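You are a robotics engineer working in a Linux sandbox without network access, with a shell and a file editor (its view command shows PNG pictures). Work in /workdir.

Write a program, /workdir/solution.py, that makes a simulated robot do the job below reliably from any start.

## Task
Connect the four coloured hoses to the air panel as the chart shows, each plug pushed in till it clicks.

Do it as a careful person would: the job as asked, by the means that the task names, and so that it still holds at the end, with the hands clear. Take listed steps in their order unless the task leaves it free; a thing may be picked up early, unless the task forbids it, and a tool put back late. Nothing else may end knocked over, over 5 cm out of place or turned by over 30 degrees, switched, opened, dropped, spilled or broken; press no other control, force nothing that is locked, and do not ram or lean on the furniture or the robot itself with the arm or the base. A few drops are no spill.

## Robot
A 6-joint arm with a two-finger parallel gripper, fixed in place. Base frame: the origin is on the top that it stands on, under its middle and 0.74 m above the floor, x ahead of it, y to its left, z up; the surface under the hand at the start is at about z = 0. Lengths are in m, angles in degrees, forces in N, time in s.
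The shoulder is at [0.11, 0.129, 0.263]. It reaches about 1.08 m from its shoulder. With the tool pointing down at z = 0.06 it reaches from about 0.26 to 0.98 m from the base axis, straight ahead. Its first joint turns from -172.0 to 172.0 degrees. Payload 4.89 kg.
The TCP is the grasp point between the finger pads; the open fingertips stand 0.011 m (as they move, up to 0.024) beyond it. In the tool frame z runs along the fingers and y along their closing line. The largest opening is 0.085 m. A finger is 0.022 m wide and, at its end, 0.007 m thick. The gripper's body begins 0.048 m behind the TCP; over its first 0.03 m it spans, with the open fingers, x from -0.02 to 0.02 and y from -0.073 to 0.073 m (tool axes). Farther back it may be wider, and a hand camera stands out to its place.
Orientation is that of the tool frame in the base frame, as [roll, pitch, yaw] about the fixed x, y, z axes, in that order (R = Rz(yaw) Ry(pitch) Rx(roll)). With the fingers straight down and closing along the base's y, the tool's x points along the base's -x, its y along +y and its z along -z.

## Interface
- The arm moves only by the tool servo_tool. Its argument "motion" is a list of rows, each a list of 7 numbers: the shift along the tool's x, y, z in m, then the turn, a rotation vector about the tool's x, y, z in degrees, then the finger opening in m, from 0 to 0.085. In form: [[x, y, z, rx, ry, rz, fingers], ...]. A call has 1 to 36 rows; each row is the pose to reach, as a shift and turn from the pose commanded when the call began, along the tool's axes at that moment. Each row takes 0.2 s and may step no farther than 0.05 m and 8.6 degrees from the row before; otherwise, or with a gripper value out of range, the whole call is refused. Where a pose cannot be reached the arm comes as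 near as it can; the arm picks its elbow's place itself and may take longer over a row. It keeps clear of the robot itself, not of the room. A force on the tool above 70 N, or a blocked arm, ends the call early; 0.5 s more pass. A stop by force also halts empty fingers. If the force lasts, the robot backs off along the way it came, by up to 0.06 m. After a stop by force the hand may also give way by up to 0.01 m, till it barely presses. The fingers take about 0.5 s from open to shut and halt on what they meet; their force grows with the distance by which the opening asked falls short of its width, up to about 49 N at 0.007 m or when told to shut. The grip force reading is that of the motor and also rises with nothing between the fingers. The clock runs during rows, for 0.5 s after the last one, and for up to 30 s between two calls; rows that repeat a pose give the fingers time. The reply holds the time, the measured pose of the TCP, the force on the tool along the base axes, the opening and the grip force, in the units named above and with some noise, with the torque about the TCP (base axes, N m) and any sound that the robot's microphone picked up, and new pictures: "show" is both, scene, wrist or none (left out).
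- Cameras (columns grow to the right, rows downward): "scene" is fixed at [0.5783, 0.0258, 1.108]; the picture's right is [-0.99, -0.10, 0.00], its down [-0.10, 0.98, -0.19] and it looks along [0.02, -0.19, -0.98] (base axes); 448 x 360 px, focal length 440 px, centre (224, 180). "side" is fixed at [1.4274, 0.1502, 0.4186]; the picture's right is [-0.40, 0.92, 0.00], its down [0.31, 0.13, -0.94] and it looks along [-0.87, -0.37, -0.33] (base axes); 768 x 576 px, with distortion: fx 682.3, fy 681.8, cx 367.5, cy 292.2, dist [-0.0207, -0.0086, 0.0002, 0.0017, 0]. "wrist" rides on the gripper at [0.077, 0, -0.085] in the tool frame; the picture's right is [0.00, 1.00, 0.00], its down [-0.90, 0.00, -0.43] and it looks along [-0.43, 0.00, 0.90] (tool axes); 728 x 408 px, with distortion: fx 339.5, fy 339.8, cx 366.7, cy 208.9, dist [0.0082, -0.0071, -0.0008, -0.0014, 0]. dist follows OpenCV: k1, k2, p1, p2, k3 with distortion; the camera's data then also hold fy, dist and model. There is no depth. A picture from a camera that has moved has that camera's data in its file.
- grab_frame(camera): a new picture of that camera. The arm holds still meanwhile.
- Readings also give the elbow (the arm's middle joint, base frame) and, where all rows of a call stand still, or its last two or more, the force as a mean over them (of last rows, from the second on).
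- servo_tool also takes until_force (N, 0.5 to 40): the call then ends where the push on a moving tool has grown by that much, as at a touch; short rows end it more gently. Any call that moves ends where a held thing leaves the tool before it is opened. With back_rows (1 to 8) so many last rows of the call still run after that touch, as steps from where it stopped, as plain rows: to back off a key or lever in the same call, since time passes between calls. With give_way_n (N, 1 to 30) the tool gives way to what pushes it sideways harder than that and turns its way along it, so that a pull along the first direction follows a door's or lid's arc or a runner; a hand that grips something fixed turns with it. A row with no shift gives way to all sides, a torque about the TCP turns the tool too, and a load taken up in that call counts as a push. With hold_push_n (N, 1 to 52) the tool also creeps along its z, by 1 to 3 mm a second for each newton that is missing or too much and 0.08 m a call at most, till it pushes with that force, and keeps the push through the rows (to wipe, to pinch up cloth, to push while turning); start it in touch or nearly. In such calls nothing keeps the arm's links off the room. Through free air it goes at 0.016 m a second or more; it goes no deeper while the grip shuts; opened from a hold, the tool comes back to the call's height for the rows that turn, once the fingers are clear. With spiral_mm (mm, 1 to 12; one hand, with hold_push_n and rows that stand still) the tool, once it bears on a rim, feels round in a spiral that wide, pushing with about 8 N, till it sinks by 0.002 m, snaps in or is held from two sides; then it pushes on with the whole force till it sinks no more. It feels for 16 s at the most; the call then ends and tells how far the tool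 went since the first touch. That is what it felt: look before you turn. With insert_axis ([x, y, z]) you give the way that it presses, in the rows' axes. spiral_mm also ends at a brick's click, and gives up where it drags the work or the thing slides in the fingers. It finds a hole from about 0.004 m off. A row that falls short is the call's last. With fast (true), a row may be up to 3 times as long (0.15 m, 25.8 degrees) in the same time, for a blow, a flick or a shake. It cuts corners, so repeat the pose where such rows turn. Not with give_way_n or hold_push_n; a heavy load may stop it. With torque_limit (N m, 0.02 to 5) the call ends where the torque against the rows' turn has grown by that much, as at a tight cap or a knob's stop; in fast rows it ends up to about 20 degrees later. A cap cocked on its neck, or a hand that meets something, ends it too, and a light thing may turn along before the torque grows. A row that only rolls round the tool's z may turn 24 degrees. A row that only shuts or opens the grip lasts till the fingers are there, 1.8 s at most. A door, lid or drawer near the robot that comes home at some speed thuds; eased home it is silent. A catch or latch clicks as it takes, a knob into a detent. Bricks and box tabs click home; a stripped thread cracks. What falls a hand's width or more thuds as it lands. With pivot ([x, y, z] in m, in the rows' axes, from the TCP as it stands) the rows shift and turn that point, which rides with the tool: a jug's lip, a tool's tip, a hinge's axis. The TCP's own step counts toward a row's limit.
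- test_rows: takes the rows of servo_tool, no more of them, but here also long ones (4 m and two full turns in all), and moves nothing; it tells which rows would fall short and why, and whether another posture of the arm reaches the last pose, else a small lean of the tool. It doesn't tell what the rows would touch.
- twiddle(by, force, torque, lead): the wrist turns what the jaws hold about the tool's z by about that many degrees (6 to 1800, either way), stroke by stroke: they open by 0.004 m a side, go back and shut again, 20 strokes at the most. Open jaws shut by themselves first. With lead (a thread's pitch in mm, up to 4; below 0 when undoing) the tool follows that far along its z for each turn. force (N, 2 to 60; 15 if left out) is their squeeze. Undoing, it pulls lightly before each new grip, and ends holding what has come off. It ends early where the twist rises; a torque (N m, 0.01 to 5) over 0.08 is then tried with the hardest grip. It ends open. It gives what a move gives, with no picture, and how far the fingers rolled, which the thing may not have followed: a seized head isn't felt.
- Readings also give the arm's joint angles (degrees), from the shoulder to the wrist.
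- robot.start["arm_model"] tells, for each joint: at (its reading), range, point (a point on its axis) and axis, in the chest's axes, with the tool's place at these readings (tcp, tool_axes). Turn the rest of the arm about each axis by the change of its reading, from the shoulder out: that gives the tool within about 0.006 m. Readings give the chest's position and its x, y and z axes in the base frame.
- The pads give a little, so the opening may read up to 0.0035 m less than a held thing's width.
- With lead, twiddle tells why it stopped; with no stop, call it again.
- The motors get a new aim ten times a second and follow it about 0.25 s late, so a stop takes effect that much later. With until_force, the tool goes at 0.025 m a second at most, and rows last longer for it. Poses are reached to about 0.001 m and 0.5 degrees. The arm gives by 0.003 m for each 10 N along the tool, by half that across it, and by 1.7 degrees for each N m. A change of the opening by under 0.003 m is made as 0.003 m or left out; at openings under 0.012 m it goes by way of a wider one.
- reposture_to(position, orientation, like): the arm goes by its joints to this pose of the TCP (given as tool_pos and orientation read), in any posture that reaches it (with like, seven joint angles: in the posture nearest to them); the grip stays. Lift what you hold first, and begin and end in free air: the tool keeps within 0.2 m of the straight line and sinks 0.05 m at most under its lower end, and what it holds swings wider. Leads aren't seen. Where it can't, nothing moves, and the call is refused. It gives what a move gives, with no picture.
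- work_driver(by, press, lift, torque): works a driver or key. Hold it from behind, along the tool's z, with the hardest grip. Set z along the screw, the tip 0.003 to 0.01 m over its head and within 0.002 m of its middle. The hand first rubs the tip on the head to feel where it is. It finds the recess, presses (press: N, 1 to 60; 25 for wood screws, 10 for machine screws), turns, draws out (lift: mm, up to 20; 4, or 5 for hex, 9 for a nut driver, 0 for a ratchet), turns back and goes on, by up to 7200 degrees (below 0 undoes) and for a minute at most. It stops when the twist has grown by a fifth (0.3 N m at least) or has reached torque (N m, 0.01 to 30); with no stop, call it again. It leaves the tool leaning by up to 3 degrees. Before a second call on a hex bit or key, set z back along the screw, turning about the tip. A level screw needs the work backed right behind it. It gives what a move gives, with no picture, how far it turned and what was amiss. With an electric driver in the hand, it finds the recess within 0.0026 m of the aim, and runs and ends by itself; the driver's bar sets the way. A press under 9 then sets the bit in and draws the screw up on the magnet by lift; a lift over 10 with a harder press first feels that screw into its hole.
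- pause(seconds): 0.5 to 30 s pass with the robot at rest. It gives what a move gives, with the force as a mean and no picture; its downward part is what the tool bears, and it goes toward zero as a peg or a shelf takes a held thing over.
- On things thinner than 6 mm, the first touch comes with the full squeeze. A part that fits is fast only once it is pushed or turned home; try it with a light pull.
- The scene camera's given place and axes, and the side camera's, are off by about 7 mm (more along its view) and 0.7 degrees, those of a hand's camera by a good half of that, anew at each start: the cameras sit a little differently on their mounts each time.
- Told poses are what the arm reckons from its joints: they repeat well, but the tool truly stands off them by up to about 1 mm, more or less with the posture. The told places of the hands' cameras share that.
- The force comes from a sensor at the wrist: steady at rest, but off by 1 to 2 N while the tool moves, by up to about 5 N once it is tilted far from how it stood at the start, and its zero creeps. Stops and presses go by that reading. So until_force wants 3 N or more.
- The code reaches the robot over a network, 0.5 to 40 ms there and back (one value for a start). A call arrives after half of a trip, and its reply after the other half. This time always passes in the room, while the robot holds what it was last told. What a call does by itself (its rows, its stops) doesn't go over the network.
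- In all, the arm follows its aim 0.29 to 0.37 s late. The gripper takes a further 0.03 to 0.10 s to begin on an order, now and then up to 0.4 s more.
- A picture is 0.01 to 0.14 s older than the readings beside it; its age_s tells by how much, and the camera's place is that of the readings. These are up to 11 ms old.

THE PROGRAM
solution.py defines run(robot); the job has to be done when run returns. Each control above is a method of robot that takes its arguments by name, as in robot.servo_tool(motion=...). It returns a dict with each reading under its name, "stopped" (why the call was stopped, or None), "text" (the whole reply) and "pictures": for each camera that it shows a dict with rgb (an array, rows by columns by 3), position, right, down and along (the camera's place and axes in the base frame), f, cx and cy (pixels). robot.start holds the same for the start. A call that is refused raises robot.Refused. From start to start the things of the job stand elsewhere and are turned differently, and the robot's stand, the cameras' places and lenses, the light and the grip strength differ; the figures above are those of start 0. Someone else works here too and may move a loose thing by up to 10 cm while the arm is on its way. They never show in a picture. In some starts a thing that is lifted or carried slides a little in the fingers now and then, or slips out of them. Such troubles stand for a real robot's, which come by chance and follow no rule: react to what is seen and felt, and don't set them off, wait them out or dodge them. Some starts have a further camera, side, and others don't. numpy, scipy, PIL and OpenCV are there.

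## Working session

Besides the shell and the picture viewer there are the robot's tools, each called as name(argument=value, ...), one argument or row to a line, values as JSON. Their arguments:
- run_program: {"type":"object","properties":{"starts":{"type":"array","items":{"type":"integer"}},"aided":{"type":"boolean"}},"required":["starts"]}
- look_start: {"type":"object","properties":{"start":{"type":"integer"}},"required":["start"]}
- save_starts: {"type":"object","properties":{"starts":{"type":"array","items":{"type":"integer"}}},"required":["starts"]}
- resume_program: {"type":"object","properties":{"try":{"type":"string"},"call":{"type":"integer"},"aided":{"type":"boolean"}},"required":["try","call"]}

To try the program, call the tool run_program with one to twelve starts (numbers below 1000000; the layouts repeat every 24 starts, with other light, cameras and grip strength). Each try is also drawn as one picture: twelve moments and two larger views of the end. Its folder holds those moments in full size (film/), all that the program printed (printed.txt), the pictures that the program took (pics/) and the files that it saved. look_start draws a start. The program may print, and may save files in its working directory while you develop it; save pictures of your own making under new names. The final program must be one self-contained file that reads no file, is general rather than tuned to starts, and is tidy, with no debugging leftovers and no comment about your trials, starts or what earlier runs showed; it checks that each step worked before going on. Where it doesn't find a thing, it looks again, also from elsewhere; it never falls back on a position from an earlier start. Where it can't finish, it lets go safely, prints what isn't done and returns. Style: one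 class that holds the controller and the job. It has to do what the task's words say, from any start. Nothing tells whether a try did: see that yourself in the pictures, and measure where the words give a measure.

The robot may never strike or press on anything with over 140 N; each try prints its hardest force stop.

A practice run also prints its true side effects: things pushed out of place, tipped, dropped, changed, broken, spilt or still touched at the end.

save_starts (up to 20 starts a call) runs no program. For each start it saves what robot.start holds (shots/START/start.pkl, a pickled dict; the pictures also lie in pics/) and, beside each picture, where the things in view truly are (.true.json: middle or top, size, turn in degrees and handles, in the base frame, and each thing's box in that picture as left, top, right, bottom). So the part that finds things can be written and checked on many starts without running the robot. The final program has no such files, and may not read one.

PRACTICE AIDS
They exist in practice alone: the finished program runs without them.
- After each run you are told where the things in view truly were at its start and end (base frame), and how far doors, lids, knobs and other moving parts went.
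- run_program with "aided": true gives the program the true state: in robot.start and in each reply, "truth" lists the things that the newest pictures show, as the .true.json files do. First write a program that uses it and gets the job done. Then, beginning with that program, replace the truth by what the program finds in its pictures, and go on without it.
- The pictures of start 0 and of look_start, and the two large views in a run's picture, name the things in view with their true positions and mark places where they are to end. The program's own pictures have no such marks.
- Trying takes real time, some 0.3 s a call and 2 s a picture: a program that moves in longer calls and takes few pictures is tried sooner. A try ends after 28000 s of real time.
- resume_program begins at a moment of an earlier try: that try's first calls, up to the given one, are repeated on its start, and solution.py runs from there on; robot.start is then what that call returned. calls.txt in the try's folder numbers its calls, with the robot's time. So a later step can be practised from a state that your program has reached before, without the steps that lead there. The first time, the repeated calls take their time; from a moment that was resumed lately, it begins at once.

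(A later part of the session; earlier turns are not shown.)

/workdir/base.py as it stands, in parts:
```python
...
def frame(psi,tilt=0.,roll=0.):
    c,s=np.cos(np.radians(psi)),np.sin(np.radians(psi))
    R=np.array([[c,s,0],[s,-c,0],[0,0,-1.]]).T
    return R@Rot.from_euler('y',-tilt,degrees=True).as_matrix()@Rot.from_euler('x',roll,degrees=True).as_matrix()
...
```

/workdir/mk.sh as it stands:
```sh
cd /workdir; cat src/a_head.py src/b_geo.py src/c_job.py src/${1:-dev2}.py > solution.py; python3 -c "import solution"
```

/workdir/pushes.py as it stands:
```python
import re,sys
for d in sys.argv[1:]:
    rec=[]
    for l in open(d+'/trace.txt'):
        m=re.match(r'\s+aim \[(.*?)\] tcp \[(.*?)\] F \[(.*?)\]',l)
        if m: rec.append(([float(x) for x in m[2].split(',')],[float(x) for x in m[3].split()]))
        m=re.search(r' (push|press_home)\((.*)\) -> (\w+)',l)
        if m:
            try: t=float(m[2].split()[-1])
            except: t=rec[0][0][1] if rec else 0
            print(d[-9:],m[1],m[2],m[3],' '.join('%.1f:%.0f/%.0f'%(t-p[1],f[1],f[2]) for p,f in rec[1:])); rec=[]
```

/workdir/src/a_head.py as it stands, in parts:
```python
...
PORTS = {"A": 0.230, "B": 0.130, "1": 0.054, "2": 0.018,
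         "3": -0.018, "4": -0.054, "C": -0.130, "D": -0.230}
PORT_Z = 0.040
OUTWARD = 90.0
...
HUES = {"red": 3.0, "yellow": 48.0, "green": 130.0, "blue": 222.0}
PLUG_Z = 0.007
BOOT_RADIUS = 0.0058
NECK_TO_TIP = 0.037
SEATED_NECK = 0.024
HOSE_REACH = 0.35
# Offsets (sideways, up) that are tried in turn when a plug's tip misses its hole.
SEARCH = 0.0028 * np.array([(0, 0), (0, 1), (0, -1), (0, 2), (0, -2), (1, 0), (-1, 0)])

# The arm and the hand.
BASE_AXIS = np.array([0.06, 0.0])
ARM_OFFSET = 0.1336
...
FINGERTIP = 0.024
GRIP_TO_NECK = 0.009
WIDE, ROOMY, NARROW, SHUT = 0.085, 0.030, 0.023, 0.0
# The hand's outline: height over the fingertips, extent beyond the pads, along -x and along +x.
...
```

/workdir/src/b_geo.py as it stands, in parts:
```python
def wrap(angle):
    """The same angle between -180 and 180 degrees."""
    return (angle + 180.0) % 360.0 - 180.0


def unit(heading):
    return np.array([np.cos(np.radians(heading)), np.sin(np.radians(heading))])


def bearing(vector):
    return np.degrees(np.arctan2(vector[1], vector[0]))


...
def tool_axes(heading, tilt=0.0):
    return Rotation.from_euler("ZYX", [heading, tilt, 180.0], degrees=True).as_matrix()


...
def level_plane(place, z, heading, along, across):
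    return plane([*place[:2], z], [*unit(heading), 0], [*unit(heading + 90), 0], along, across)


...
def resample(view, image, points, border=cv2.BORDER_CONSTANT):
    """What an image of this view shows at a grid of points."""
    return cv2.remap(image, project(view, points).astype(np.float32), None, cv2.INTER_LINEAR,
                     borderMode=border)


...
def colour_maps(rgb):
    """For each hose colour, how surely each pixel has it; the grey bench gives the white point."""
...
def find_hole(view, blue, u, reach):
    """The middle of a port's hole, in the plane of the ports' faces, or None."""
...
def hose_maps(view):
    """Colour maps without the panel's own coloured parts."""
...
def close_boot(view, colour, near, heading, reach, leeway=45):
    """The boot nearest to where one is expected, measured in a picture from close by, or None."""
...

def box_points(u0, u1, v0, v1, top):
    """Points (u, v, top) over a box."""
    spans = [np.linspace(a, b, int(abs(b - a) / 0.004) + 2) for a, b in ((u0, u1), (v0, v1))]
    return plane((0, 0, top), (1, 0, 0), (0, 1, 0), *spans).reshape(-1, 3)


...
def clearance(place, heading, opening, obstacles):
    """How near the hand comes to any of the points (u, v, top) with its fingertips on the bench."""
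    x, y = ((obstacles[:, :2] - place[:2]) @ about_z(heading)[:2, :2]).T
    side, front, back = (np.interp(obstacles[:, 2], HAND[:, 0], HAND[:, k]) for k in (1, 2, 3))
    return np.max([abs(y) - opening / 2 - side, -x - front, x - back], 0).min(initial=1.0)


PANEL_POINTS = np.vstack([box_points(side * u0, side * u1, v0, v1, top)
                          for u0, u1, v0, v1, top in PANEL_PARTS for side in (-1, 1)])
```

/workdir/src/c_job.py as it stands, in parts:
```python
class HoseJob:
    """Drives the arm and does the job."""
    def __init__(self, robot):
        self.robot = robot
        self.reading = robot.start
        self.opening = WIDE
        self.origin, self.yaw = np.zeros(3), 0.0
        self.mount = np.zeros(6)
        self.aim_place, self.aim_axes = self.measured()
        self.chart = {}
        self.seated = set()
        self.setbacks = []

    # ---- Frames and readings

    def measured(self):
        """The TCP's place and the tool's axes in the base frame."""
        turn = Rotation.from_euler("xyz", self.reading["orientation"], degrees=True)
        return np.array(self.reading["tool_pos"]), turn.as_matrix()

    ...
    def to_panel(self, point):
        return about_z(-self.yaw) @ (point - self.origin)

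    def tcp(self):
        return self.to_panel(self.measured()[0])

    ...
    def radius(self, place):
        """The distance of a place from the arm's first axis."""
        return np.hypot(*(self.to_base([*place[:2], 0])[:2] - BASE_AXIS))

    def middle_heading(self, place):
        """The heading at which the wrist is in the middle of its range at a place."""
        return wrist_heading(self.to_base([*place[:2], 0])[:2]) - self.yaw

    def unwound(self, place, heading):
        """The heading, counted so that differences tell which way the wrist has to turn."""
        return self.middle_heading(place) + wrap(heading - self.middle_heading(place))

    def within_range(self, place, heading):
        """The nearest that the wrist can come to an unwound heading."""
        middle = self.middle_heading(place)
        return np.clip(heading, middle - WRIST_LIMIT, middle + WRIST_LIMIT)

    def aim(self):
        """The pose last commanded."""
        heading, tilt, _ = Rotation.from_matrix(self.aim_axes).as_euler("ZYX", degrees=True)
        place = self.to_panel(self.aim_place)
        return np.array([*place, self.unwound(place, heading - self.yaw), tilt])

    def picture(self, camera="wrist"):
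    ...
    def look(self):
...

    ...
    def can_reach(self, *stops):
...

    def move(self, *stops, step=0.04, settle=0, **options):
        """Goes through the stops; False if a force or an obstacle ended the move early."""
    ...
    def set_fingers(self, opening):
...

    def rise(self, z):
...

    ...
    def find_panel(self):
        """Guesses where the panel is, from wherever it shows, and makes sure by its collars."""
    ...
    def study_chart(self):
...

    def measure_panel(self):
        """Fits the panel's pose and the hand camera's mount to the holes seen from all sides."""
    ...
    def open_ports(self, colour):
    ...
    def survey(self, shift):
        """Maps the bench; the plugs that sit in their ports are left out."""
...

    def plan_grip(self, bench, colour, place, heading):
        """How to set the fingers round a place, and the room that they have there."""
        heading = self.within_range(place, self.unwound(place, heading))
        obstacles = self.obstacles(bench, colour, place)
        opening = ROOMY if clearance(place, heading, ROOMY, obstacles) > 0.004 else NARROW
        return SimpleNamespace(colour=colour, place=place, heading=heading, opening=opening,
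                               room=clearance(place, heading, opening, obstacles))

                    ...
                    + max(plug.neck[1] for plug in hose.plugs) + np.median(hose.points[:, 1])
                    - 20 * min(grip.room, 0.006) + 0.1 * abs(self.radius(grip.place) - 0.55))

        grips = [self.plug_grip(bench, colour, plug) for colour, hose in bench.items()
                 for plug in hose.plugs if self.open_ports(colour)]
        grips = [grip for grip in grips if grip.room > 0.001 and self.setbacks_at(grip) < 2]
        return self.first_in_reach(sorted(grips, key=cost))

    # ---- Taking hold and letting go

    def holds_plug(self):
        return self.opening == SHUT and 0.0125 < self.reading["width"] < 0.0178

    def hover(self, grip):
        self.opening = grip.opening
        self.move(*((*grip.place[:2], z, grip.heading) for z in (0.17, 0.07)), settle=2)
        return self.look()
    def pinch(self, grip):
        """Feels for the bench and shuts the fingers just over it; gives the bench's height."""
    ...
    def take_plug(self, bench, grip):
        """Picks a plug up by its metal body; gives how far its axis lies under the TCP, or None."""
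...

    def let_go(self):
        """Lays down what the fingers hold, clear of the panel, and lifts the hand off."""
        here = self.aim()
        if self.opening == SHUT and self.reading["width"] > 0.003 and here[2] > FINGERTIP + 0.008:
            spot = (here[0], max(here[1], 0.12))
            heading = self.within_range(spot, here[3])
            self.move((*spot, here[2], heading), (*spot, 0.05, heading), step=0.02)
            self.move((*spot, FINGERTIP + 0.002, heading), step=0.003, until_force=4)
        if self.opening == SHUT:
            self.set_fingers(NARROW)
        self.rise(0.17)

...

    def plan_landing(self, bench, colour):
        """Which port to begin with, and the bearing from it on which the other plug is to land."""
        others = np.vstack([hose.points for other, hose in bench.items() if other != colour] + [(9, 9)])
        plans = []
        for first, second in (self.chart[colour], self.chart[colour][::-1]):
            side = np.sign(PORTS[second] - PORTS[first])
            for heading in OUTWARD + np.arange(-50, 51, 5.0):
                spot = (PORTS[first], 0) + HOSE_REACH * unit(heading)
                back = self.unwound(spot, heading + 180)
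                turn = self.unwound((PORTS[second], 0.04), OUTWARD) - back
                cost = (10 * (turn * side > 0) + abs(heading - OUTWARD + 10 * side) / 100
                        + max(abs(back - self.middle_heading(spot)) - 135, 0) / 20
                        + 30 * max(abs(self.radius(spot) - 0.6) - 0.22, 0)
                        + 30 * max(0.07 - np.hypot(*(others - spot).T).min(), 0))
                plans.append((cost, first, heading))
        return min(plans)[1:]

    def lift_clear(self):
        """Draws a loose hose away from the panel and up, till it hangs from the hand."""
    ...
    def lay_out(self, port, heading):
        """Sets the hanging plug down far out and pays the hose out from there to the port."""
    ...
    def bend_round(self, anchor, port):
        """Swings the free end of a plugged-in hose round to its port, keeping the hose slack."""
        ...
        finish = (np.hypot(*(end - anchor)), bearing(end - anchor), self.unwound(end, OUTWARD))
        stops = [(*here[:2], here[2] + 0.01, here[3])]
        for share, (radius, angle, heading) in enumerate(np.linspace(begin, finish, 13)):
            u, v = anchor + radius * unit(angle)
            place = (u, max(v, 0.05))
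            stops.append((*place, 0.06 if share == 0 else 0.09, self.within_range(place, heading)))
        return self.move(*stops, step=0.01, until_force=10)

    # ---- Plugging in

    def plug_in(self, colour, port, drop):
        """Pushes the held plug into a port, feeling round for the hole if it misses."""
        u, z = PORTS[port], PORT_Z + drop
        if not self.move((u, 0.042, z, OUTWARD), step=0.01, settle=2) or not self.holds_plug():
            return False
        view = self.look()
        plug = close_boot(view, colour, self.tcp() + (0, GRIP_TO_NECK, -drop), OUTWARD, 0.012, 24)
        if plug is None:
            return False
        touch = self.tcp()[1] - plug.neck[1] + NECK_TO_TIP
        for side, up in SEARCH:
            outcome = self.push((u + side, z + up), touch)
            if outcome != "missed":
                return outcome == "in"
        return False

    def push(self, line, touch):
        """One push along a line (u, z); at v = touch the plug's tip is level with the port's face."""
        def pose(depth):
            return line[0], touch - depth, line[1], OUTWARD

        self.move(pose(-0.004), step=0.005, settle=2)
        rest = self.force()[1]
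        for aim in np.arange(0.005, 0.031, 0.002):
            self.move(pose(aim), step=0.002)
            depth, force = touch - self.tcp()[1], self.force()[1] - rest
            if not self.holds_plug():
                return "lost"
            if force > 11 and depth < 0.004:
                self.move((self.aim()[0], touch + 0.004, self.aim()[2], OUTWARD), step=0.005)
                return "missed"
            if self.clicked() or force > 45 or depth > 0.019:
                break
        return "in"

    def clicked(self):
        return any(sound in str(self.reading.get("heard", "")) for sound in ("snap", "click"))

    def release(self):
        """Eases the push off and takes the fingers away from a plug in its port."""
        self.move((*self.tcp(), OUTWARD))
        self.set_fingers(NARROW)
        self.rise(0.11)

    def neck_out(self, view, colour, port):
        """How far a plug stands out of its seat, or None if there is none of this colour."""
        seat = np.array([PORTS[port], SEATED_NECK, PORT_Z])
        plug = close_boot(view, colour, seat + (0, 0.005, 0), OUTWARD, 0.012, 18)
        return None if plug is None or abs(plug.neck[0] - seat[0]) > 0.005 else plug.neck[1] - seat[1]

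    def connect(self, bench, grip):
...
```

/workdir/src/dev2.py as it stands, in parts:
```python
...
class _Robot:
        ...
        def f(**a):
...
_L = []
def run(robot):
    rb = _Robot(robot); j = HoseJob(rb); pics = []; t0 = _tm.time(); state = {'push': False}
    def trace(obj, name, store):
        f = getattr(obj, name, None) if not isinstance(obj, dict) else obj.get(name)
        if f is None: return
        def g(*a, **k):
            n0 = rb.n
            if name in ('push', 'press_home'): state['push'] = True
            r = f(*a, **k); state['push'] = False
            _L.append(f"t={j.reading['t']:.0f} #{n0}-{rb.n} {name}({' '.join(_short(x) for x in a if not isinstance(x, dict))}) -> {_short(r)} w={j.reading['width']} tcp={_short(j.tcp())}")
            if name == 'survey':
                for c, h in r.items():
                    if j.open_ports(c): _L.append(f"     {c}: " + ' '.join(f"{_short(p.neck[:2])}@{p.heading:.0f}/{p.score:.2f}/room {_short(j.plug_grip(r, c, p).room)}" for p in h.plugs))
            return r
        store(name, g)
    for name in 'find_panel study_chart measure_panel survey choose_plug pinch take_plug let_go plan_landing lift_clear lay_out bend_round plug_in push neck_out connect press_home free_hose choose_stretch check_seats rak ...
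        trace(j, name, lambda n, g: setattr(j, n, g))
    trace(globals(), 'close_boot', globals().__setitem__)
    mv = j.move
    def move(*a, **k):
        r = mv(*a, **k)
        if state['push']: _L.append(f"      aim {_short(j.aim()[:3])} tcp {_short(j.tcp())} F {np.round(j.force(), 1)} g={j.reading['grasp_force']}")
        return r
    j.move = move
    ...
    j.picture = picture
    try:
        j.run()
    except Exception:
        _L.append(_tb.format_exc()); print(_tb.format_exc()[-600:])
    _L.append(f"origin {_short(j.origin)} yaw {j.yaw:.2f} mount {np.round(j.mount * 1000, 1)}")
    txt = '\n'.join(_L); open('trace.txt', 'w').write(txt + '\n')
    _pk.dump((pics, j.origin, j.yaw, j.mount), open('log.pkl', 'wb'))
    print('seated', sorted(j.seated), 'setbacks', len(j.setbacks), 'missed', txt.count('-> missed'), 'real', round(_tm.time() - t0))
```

```bash
cd /workdir; cp -r src src_bak1; python3 - <<'P'
import re
h=open('src/a_head.py').read()
h=h.replace('''PLUG_Z = 0.007
''','''PLUG_Z = 0.007
HOSE_Z = 0.003
''')
h=h.replace('''SEATED_NECK = 0.024
''','''SEATED_NECK = 0.024
SEAT_SLACK = 0.003
''')
h=h.replace("WIDE, ROOMY, NARROW, SHUT = 0.085, 0.030, 0.023, 0.0","WIDE, ROOMY, NARROW, SLIM, SHUT = 0.085, 0.030, 0.023, 0.015, 0.0\n# The most that is pushed through friction on a plug's flats, and against its shoulder.\nFLATS_PUSH, SHOULDER_PUSH = 27.0, 55.0")
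open('src/a_head.py','w').write(h)

g=open('src/b_geo.py').read()
g=g.replace('''def box_points(''','''def find_stretch(points, near):
    """The middle and the bearing of a straight stretch of hose by a place, or None."""
    for _ in range(2):
        close = points[np.hypot(*(points - near[:2]).T) < 0.014]
        if len(close) < 10:
            return None
        near = close.mean(0)
    spread, axes = np.linalg.eigh(np.cov(close.T))
    if spread[0] > 0.003 ** 2 or spread[1] < 0.006 ** 2:
        return None
    return np.r_[near, HOSE_Z], bearing(axes[:, 1])


def lengths_along(points, start):
    """The length of hose from a start to each of its points; -1 for stray points."""
    gaps = cdist(points, points)
    lengths = csgraph.dijkstra(gaps * (gaps < 0.03), indices=np.hypot(*(points - start).T).argmin())
    return np.where(np.isfinite(lengths), lengths, -1.0)


def box_points(''',1)
open('src/b_geo.py','w').write(g)

c=open('src/c_job.py').read()
c=c.replace('''        self.seated = set()
        self.setbacks = []
''','''        self.seated = set()
        self.home = set()
        self.setbacks = []
''')
a=c.index('    def plan_grip('); b=c.index('    # ---- Taking hold')
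c=c[:a]+'''    def plan_grip(self, bench, colour, place, heading, openings):
        """How to set the fingers round a place, and the room that they have there."""
        heading = self.within_range(place, self.unwound(place, heading))
        obstacles = self.obstacles(bench, colour, place)
        opening = openings[0] if clearance(place, heading, openings[0], obstacles) > 0.004 else openings[1]
        return SimpleNamespace(colour=colour, place=place, heading=heading, opening=opening,
                               room=clearance(place, heading, opening, obstacles))

    def plug_grip(self, bench, colour, plug):
        place = plug.neck - GRIP_TO_NECK * np.r_[unit(plug.heading), 0]
        return self.plan_grip(bench, colour, place, plug.heading, (ROOMY, NARROW))

    def hose_grip(self, bench, colour, place, direction):
        middle = self.middle_heading(place)
        return self.plan_grip(bench, colour, place, middle + wrap(2 * (direction - middle)) / 2, (NARROW, SLIM))

    def setbacks_at(self, grip):
        return sum(colour == grip.colour and np.hypot(*(place - grip.place)[:2]) < 0.025
                   for colour, place in self.setbacks)

    def drawback(self, grip):
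        return (self.setbacks_at(grip) - 20 * min(grip.room, 0.006)
                + 0.1 * abs(self.radius(grip.place) - 0.55))

    def usable(self, grip):
        return (grip.room > 0.001 and self.setbacks_at(grip) < 2 and 0.26 < self.radius(grip.place) < 0.93
                and self.can_reach(*((*grip.place[:2], z, grip.heading) for z in (0.17, FINGERTIP))))

    def plug_grips(self, bench, colour):
        """The usable grips on a hose's loose plugs, best first."""
        grips = [self.plug_grip(bench, colour, plug) for plug in bench[colour].plugs]
        return sorted(filter(self.usable, grips), key=self.drawback)

    def choose_stretch(self, bench, colour):
        """A usable grip on the hose itself, as near as may be to a loose end, or None."""
        points, anchor = bench[colour].points, self.anchor(colour)
        if len(points) < 20:
            return None
        end = points[lengths_along(points, np.median(points, 0)).argmax()]
        along = lengths_along(points, end if anchor is None else anchor)
        grips = []
        for point, length in list(zip(points, along))[::3]:
            stretch = find_stretch(points, point)
            if stretch and length > (0 if anchor is None else 0.1):
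                grip = self.hose_grip(bench, colour, *stretch)
                grip.tether = length
                grip.tail = min(along.max() - length, length if anchor is None else 1)
                grips.append(grip)
        return next(filter(self.usable, sorted(grips, key=lambda grip: self.drawback(grip) + grip.tail)), None)

'''+c[b:]
c=c.replace('''    def let_go(self):''','''    def take_hose(self, bench, grip):
        """Takes hold of a stretch of hose."""
        view = self.hover(grip)
        span = np.arange(-0.03, 0.03, 0.001)
        points = level_plane(grip.place, HOSE_Z, 0, span, span)
        stretch = find_stretch(points[resample(view, hose_maps(view)[grip.colour], points) > 0.7][:, :2],
                               grip.place)
        if stretch is None:
            return False
        exact = self.hose_grip(bench, grip.colour, *stretch)
        exact.heading = grip.heading + wrap(2 * (exact.heading - grip.heading)) / 2
        if clearance(exact.place, exact.heading, grip.opening, PANEL_POINTS) < 0:
            return False
        return self.pinch(exact) is not None and self.reading["width"] > 0.0025

    def let_go(self):''')
c=c.replace('''self.reading["width"] > 0.003 and here''','''self.reading["width"] > 0.0025 and here''')
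c=c.replace('''    def plan_landing(self, bench, colour):
        """Which port to begin with, and the bearing from it on which the other plug is to land."""
        others = np.vstack([hose.points for other, hose in bench.items() if other != colour] + [(9, 9)])
        plans = []''','''    def crowding(self, bench, colour, spot):
        """How badly a spot suits a plug that is to be picked up there."""
        nearest = min(np.hypot(*(hose.points - spot).T).min(initial=1.0)
                      for other, hose in bench.items() if other != colour)
        return 30 * (max(0.07 - nearest, 0) + max(abs(self.radius(spot) - 0.6) - 0.22, 0))

    def plan_landing(self, bench, colour):
        """Which port to begin with, and the bearing from it on which the other plug is to land."""
        plans = []''')
c=c.replace('''                        + 30 * max(abs(self.radius(spot) - 0.6) - 0.22, 0)
                        + 30 * max(0.07 - np.hypot(*(others - spot).T).min(), 0))''','''                        + self.crowding(bench, colour, spot))''')
c=c.replace('''    # ---- Plugging in
''','''    def free_hose(self, bench, grip):
        """Drags a hose into the open, so that a plug of it can be taken."""
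        anchor = self.anchor(grip.colour)

        def cost(spot):
            way = spot - grip.place[:2]
            end = spot - min(grip.tail, np.hypot(*way)) * unit(bearing(way))
            taut = anchor is not None and np.hypot(*(spot - anchor)) > 0.92 * grip.tether
            return (100 * taut + 10 * (np.hypot(*way) < 0.05 + grip.tail / 2) + np.hypot(*way)
                    + self.crowding(bench, grip.colour, spot) + self.crowding(bench, grip.colour, end)
                    + 10 * max(0.15 - end[1], 0))

        spots = level_plane((0, 0), 0, 0, np.arange(-0.36, 0.37, 0.02), np.arange(0.12, 0.39, 0.02))
        spot = min(spots[..., :2].reshape(-1, 2), key=cost)
        if not self.take_hose(bench, grip):
            return False
        here = self.aim()
        out = (here[0], max(here[1], 0.04))
        dragged = self.move((*out, here[2] + 0.005, here[3]), (*out, 0.07, here[3]),
                            (*spot, 0.07, self.within_range(spot, here[3])), step=0.01, until_force=6)
        self.let_go()
        return dragged

    # ---- Plugging in
''')
a=c.index('        for side, up in SEARCH:')
c=c[:a]+'''        for side, up in SEARCH:
            mouth = np.array([u + side, touch, z + up, OUTWARD, 0])
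            if self.push(port, mouth, FLATS_PUSH, feel_for_rim=True):
                return True
            self.move(self.aim() * (1, 0, 1, 1, 1) + (0, touch + 0.004, 0, 0, 0), step=0.005)
        return False

    def push(self, port, start, limit, feel_for_rim=False):
        """Pushes straight in from a pose till the click or the limit; False if it met the rim.

        The arm gives under the push, so each step makes up for how far it is off the line.
        """
        inward = np.array([0, -1, 0, 0, 0])
        self.move(start - 0.004 * inward * feel_for_rim, step=0.005, settle=2)
        rest, give = self.force()[1], np.zeros(5)
        for aim in np.arange(0.004, 0.031, 0.002):
            self.move(start + aim * inward + give, step=0.002)
            depth, force = start[1] - self.tcp()[1], self.force()[1] - rest
            if any(sound in str(self.reading.get("heard")) for sound in ("snap", "click")):
                self.home.add(port)
                break
            if feel_for_rim and depth < 0.0055 and force > 9 + 3000 * depth:
                return False
            if force > limit or depth > 0.018:
                break
            give += (start - self.pose(*self.measured())) * (0.8, 0, 0.8, 0.8, 0.8)
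        return True

    def release(self):
        """Eases the push off and takes the fingers away from a plug in its port."""
        self.move((*self.tcp(), OUTWARD))
        self.set_fingers(NARROW)
        self.rise(0.11)

    def press_home(self, port, out):
        """Grips a drooping plug's boot, levels it and pushes against its shoulder."""
        def pose(tilt):
            lever = (SEATED_NECK + out + 0.016, 0, -0.019)
            return np.r_[(PORTS[port], -0.004, PORT_Z) + tool_axes(OUTWARD, tilt) @ lever, OUTWARD, tilt]

        self.move(pose(3) + (0, 0, 0.03, 0, 0), step=0.01)
        if self.move(pose(3), step=0.004, until_force=6):
            self.set_fingers(SHUT)
            if self.reading["width"] > 0.008:
                self.push(port, pose(0), SHOULDER_PUSH)
        self.release()

    def inspect(self, colour, port):
        """Notes whether a port holds its plug; gives how far that stands out, if it shows."""
        seat = np.array([PORTS[port], SEATED_NECK, PORT_Z])
        self.rise(0.11)
        self.move((seat[0], 0.02, 0.11, OUTWARD), settle=2)
        view = self.look()
        plug = close_boot(view, colour, seat + (0, 0.005, 0), OUTWARD, 0.012, 18)
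        if plug is not None and abs(plug.neck[0] - seat[0]) < 0.005:
            self.seated.add(port)
            out = plug.neck[1] - seat[1]
            if out > SEAT_SLACK:
                self.home.discard(port)
            return out
        if find_hole(view, colour_maps(view.rgb)["blue"], seat[0], 0.003) is not None:
            self.seated.discard(port)
            self.home.discard(port)
        return None

    def secure(self, colour, port):
        """Looks at a port and presses its plug on if that has not clicked home."""
        for presses in range(3):
            out = self.inspect(colour, port)
            if presses and out is not None and out < SEAT_SLACK / 2:
                self.home.add(port)
            if port in self.home or port not in self.seated or presses == 2:
                return
            self.press_home(port, 0.008 if out is None else out)

    def connect(self, bench, grip):
        """Takes a plug to its port and pushes it home."""
        colour = grip.colour
        drop = self.take_plug(bench, grip)
        if drop is None:
            return False
        if self.anchor(colour) is None:
            port, heading = self.plan_landing(bench, colour)
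            carried = self.lift_clear() and self.lay_out(port, heading)
        else:
            port, = self.open_ports(colour)
            carried = self.bend_round(self.anchor(colour), port)
        if not (carried and self.plug_in(colour, port, drop)):
            return False
        self.seated.add(port)
        self.release()
        self.secure(colour, port)
        return port in self.seated

    # ---- The job

    def advance(self, bench):
        """Takes the next step, on the most pressing hose that offers one; False if none does.

        A begun hose comes first, then those that the loops of the others would come to cover.
        """
        grips = {colour: self.plug_grips(bench, colour) for colour in self.chart if self.open_ports(colour)}

        def leisure(colour):
            farthest = max((grip.place[1] for grip in grips[colour]), default=-0.3)
            body = np.median(bench[colour].points[:, 1]) if len(bench[colour].points) else 0
            return self.anchor(colour) is None, farthest + body

        for colour in sorted(grips, key=leisure):
            grip = grips[colour][0] if grips[colour] else self.choose_stretch(bench, colour)
            if grip is not None:
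                if not (self.connect if grips[colour] else self.free_hose)(bench, grip):
                    self.setbacks.append((colour, grip.place))
                    self.let_go()
                return True
        return False

    def check_ports(self):
        colours = {port: colour for colour, ports in self.chart.items() for port in ports}
        for port in PORTS:
            self.secure(colours[port], port)

    def work(self):
        if not (self.find_panel() and self.study_chart() and self.measure_panel()):
            return
        idle = 0
        for _ in range(ROUNDS):
            idle = 0 if self.advance(self.survey((0, 0.06, -0.06)[idle])) else idle + 1
            if len(self.seated) == len(PORTS) or idle == 1:
                self.check_ports()
            if len(self.seated) == len(PORTS) or idle == 3:
                return

    def run(self):
        try:
            self.work()
        except self.robot.Refused as refusal:
            print("A move was refused:", refusal)
        self.let_go()
        self.rise(0.3)
        missing = [port for port in PORTS if port not in self.home]
        print("Not done: no plug has clicked home in port " + ", ".join(missing) if missing
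              else "All four hoses are connected.")
'''
c=c.replace('''    def aim(self):
        """The pose last commanded."""
        heading, tilt, _ = Rotation.from_matrix(self.aim_axes).as_euler("ZYX", degrees=True)
        place = self.to_panel(self.aim_place)
        return np.array([*place, self.unwound(place, heading - self.yaw), tilt])
''','''    def pose(self, place, axes):
        """The pose of a tool whose place and axes are given in the base frame."""
        heading, tilt, _ = Rotation.from_matrix(axes).as_euler("ZYX", degrees=True)
        place = self.to_panel(place)
        return np.array([*place, self.unwound(place, heading - self.yaw), tilt])

    def aim(self):
        """The pose last commanded."""
        return self.pose(self.aim_place, self.aim_axes)
''')
c=c.replace('''            give += (start - self.pose(*self.measured())) * (0.8, 0, 0.8, 0.8, 0.8)''','''            give += wrap(start - self.pose(*self.measured())) * (0.8, 0, 0.8, 0.8, 0.8)''')
c=c.replace('''            self.move(self.aim() * (1, 0, 1, 1, 1) + (0, touch + 0.004, 0, 0, 0), step=0.005)''','''            self.move(mouth + (0, 0.004, 0, 0, 0), step=0.005)''')
open('src/c_job.py','w').write(c)
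h=open('src/a_head.py').read()
h=h.replace("\n# The arm and the hand.","ROUNDS = 30\n\n# The arm and the hand.")
open('src/a_head.py','w').write(h)

d=open('src/dev2.py').read()
d=d.replace("survey choose_plug pinch take_plug let_go plan_landing lift_clear lay_out bend_round plug_in push neck_out connect press_home free_hose choose_stretch check_seats rake inspect_seat","survey plug_grips pinch take_plug take_hose let_go plan_landing lift_clear lay_out bend_round plug_in push inspect connect press_home free_hose choose_stretch check_ports")
d=d.replace("if name in ('push', 'press_home'): state['push'] = True","if name == 'push': state['push'] = True")
d=d.replace("print('seated', sorted(j.seated), 'setbacks', len(j.setbacks), 'missed', txt.count('-> missed'), 'real', round(_tm.time() - t0))","print('setbacks', len(j.setbacks), 'pushes', txt.count(' push('), 'press', txt.count('press_home('), 'free', txt.count('free_hose('), 'real', round(_tm.time() - t0))")
open('src/dev2.py','w').write(d)
open('src/final.py','w').write('''

def run(robot):
    HoseJob(robot).run()
''')
open('pushes.py','w').write('''import re,sys
for d in sys.argv[1:]:
    rec=[]
    for l in open(d+'/trace.txt'):
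        m=re.match(r'\\s+aim \\[(.*?)\\] tcp \\[(.*?)\\] F \\[(.*?)\\]',l)
        if m: rec.append(([float(x) for x in m[2].split(',')],[float(x) for x in m[3].split()]))
        m=re.search(r' push\\((\\w) \\[(.*?)\\] (.*?)\\) -> (\\w+)',l)
        if m:
            t=float(m[2].split(',')[1])
            print(d[-7:],m[1],m[3],m[4],' '.join('%.1f:%.0f/%.0f'%(t-p[1],f[1],f[2]) for p,f in rec[1:])); rec=[]
''')
P
sh mk.sh dev2; python3 -m pyflakes solution.py 2>/dev/null | head
```

```text
(no output)
```

run_program(
  starts=[0,3,10,20,15,6],
)

```text
start 0: the program ran to its end; ended at 608 s after 392 calls; force stops 0; side effects: none; picture: runs/013_start0/film.png
truly, at the start (base frame, m): blue air hose middle [0.337, -0.274, 0.007]; blue hose plug middle [0.503, -0.248, 0.008], turned -172.0 degrees; blue hose plug middle [0.172, -0.246, 0.007], turned -57.0 degrees; yellow air hose middle [0.778, -0.152, 0.004]; yellow hose plug middle [0.947, -0.128, 0.007], turned -7.0 degrees; yellow hose plug middle [0.609, -0.14, 0.007], turned 17.0 degrees; red air hose middle [0.831, -0.227, 0.004]; red hose plug middle [1.0, -0.204, 0.007], turned -10.0 degrees; red hose plug middle [0.661, -0.215, 0.007], turned 14.0 degrees; green air hose middle [0.413, -0.268, 0.005]; green hose plug middle [0.569, -0.201, 0.007], turned -7.0 degrees; green hose plug middle [0.246, -0.295, 0.008], turned -168.0 degrees
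truly, at the end (base frame, m): blue air hose middle [0.655, -0.209, 0.025]; blue hose plug middle [0.68, -0.299, 0.04], turned 113.0 degrees; blue hose plug middle [0.604, -0.299, 0.04], turned 47.0 degrees; yellow air hose middle [0.675, -0.221, 0.036]; yellow hose plug middle [0.78, -0.299, 0.04], turned -56.0 degrees; yellow hose plug middle [0.568, -0.298, 0.04], turned 49.0 degrees; red air hose middle [0.479, -0.21, 0.023]; red hose plug middle [0.532, -0.299, 0.04], turned -12.0 degrees; red hose plug middle [0.42, -0.299, 0.04], turned -15.0 degrees; green air hose middle [0.408, -0.214, 0.021]; green hose plug middle [0.32, -0.299, 0.04], turned -162.0 degrees; green hose plug middle [0.496, -0.299, 0.04], turned 98.0 degrees; hose chart middle [0.511, -0.53, 0.133], turned -176.0 degrees
All four hoses are connected.
setbacks 0 pushes 10 press 2 free 1 real 693

start 3: the program ran to its end; ended at 152 s after 110 calls; force stops 0; side effects: none; picture: runs/013_start3/film.png
truly, at the start (base frame, m): blue air hose middle [0.366, -0.29, 0.004]; blue hose plug middle [0.537, -0.284, 0.007], turned -18.0 degrees; blue hose plug middle [0.198, -0.261, 0.007], turned 9.0 degrees; yellow air hose middle [0.658, -0.042, 0.004]; yellow hose plug middle [0.829, -0.032, 0.007], turned -12.0 degrees; yellow hose plug middle [0.49, -0.016, 0.007], turned -6.0 degrees; red air hose middle [0.809, -0.283, 0.004]; red hose plug middle [0.979, -0.306, 0.007], turned 12.0 degrees; red hose plug middle [0.64, -0.305, 0.007], turned -20.0 degrees; green air hose middle [0.46, -0.093, 0.005]; green hose plug middle [0.613, -0.02, 0.008], turned -161.0 degrees; green hose plug middle [0.294, -0.129, 0.007], turned 14.0 degrees; hose chart middle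 [0.568, -0.542, 0.133], turned 177.0 degrees
truly, at the end (base frame, m): blue air hose middle [0.365, -0.279, 0.004]; blue hose plug middle [0.537, -0.284, 0.007], turned -22.0 degrees; blue hose plug middle [0.199, -0.241, 0.007], turned -95.0 degrees; yellow air hose middle [0.658, -0.042, 0.004]; yellow hose plug middle [0.829, -0.032, 0.007], turned -20.0 degrees; yellow hose plug middle [0.49, -0.016, 0.007], turned -15.0 degrees; red air hose middle [0.703, -0.157, 0.004]; red hose plug middle [0.846, -0.127, 0.007], turned -71.0 degrees; red hose plug middle [0.638, -0.293, 0.007], turned 103.0 degrees; green air hose middle [0.541, -0.127, 0.005]; green hose plug middle [0.612, -0.003, 0.008], turned -118.0 degrees; green hose plug middle [0.4, -0.132, 0.007], turned -76.0 degrees
A move was refused: row 1 steps farther than a row can; nothing moved
Not done: no plug has clicked home in port A, B, 1, 2, 3, 4, C, D
setbacks 1 pushes 0 press 0 free 3 real 130

start 10: the program ran to its end; ended at 764 s after 522 calls; force stops 0; side effects: none; picture: runs/013_start10/film.png
truly, at the start (base frame, m): blue air hose middle [0.437, -0.161, 0.004]; blue hose plug middle [0.587, -0.081, 0.007], turned 8.0 degrees; blue hose plug middle [0.273, -0.208, 0.007], turned 35.0 degrees; yellow air hose middle [0.792, -0.127, 0.004]; yellow hose plug middle [0.951, -0.067, 0.007], turned 2.0 degrees; yellow hose plug middle [0.623, -0.152, 0.007], turned 32.0 degrees; red air hose middle [0.855, -0.225, 0.007]; red hose plug middle [1.016, -0.278, 0.007], turned -52.0 degrees; red hose plug middle [0.699, -0.157, 0.007], turned -20.0 degrees; green air hose middle [0.49, -0.045, 0.004]; green hose plug middle [0.661, -0.049, 0.007], turned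 -20.0 degrees; green hose plug middle [0.324, -0.007, 0.007], turned -3.0 degrees
truly, at the end (base frame, m): blue air hose middle [0.694, -0.106, 0.021]; blue hose plug middle [0.654, -0.199, 0.04], turned -75.0 degrees; blue hose plug middle [0.73, -0.199, 0.04], turned 46.0 degrees; yellow air hose middle [0.725, -0.119, 0.03]; yellow hose plug middle [0.618, -0.199, 0.04], turned -65.0 degrees; yellow hose plug middle [0.83, -0.199, 0.04], turned -105.0 degrees; red air hose middle [0.509, -0.111, 0.021]; red hose plug middle [0.47, -0.199, 0.04], turned -165.0 degrees; red hose plug middle [0.582, -0.199, 0.04], turned 115.0 degrees; green air hose middle [0.458, -0.113, 0.024]; green hose plug middle [0.37, -0.199, 0.04], turned -81.0 degrees; green hose plug middle [0.546, -0.199, 0.04], turned -165.0 degrees; hose chart middle [0.619, -0.419, 0.133], turned 180.0 degrees
All four hoses are connected.
setbacks 1 pushes 11 press 3 free 5 real 850

start 20: the program ran to its end; ended at 784 s after 531 calls; force stops 0; side effects: none; picture: runs/013_start20/film.png
truly, at the start (base frame, m): blue air hose middle [0.4, -0.296, 0.004]; blue hose plug middle [0.569, -0.315, 0.007], turned -29.0 degrees; blue hose plug middle [0.238, -0.242, 0.007], turned 3.0 degrees; yellow air hose middle [0.722, -0.169, 0.004]; yellow hose plug middle [0.89, -0.201, 0.007], turned -27.0 degrees; yellow hose plug middle [0.566, -0.102, 0.007], turned -3.0 degrees; red air hose middle [0.721, -0.355, 0.004]; red hose plug middle [0.89, -0.359, 0.007], turned -23.0 degrees; red hose plug middle [0.551, -0.355, 0.007], turned 20.0 degrees; green air hose middle [0.344, -0.205, 0.004]; green hose plug middle [0.514, -0.22, 0.007], turned -24.0 degrees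; green hose plug middle [0.181, -0.155, 0.007], turned -7.0 degrees; hose chart middle [0.545, -0.596, 0.133], turned 179.0 degrees
truly, at the end (base frame, m): blue air hose middle [0.694, -0.256, 0.021]; blue hose plug middle [0.654, -0.349, 0.04], turned -79.0 degrees; blue hose plug middle [0.73, -0.349, 0.04], turned 47.0 degrees; yellow air hose middle [0.724, -0.272, 0.031]; yellow hose plug middle [0.83, -0.349, 0.04], turned 26.0 degrees; yellow hose plug middle [0.618, -0.349, 0.04], turned 72.0 degrees; red air hose middle [0.721, -0.355, 0.004]; red hose plug middle [0.89, -0.359, 0.007], turned -23.0 degrees; red hose plug middle [0.551, -0.355, 0.007], turned 20.0 degrees; green air hose middle [0.393, -0.183, 0.013]; green hose plug middle [0.37, -0.349, 0.04], turned -130.0 degrees; green hose plug middle [0.457, -0.024, 0.007], turned -166.0 degrees
Not done: no plug has clicked home in port 3, 4, C
setbacks 18 pushes 6 press 1 free 16 real 737

start 15: the program ran to its end; ended at 649 s after 420 calls; force stops 0; side effects: none; picture: runs/013_start15/film.png
truly, at the start (base frame, m): blue air hose middle [0.372, -0.156, 0.004]; blue hose plug middle [0.539, -0.122, 0.007], turned -8.0 degrees; blue hose plug middle [0.201, -0.156, 0.007], turned 19.0 degrees; yellow air hose middle [0.765, -0.155, 0.004]; yellow hose plug middle [0.918, -0.08, 0.007], turned 10.0 degrees; yellow hose plug middle [0.599, -0.195, 0.007], turned 34.0 degrees; red air hose middle [0.748, -0.256, 0.004]; red hose plug middle [0.917, -0.235, 0.007], turned -11.0 degrees; red hose plug middle [0.578, -0.241, 0.007], turned 13.0 degrees; green air hose middle [0.176, -0.269, 0.004]; green hose plug middle [0.343, -0.238, 0.007], turned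 -8.0 degrees; green hose plug middle [0.005, -0.266, 0.007], turned 9.0 degrees; hose chart middle [0.553, -0.591, 0.133], turned 179.0 degrees
truly, at the end (base frame, m): blue air hose middle [0.593, -0.256, 0.022]; blue hose plug middle [0.554, -0.349, 0.04], turned -10.0 degrees; blue hose plug middle [0.63, -0.349, 0.04], turned -44.0 degrees; yellow air hose middle [0.624, -0.268, 0.03]; yellow hose plug middle [0.518, -0.349, 0.04], turned 147.0 degrees; yellow hose plug middle [0.73, -0.348, 0.04], turned 153.0 degrees; red air hose middle [0.426, -0.259, 0.024]; red hose plug middle [0.482, -0.349, 0.041], turned 79.0 degrees; red hose plug middle [0.37, -0.349, 0.04], turned 38.0 degrees; green air hose middle [0.358, -0.264, 0.021]; green hose plug middle [0.27, -0.349, 0.04], turned -23.0 degrees; green hose plug middle [0.446, -0.348, 0.04], turned 48.0 degrees; hose chart middle [0.553, -0.591, 0.133], turned 179.0 degrees
All four hoses are connected.
setbacks 0 pushes 13 press 5 free 0 real 678

start 6: the program ran to its end; ended at 737 s after 565 calls; force stops 0; side effects: none; picture: runs/013_start6/film.png
truly, at the start (base frame, m): blue air hose middle [0.325, -0.365, 0.004]; blue hose plug middle [0.495, -0.355, 0.007], turned 18.0 degrees; blue hose plug middle [0.161, -0.412, 0.007], turned 2.0 degrees; yellow air hose middle [0.815, -0.19, 0.004]; yellow hose plug middle [0.984, -0.166, 0.007], turned -7.0 degrees; yellow hose plug middle [0.645, -0.179, 0.007], turned 17.0 degrees; red air hose middle [0.874, -0.32, 0.004]; red hose plug middle [1.044, -0.322, 0.007], turned -18.0 degrees; red hose plug middle [0.708, -0.283, 0.007], turned 6.0 degrees; green air hose middle [0.455, -0.224, 0.004]; green hose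 plug middle [0.619, -0.271, 0.007], turned -35.0 degrees; green hose plug middle [0.304, -0.145, 0.007], turned -18.0 degrees
truly, at the end (base frame, m): blue air hose middle [0.326, -0.365, 0.004]; blue hose plug middle [0.495, -0.355, 0.007], turned -10.0 degrees; blue hose plug middle [0.161, -0.41, 0.007], turned 41.0 degrees; yellow air hose middle [0.815, -0.19, 0.004]; yellow hose plug middle [0.984, -0.166, 0.007], turned -34.0 degrees; yellow hose plug middle [0.645, -0.179, 0.007], turned 32.0 degrees; red air hose middle [0.494, -0.19, 0.013]; red hose plug middle [0.443, -0.036, 0.007], turned -163.0 degrees; red hose plug middle [0.47, -0.349, 0.04], turned 58.0 degrees; green air hose middle [0.455, -0.225, 0.004]; green hose plug middle [0.619, -0.271, 0.007], turned -19.0 degrees; green hose plug middle [0.304, -0.145, 0.007], turned -34.0 degrees
Not done: no plug has clicked home in port A, B, 1, 2, 3, 4, D
setbacks 21 pushes 1 press 0 free 25 real 695
```

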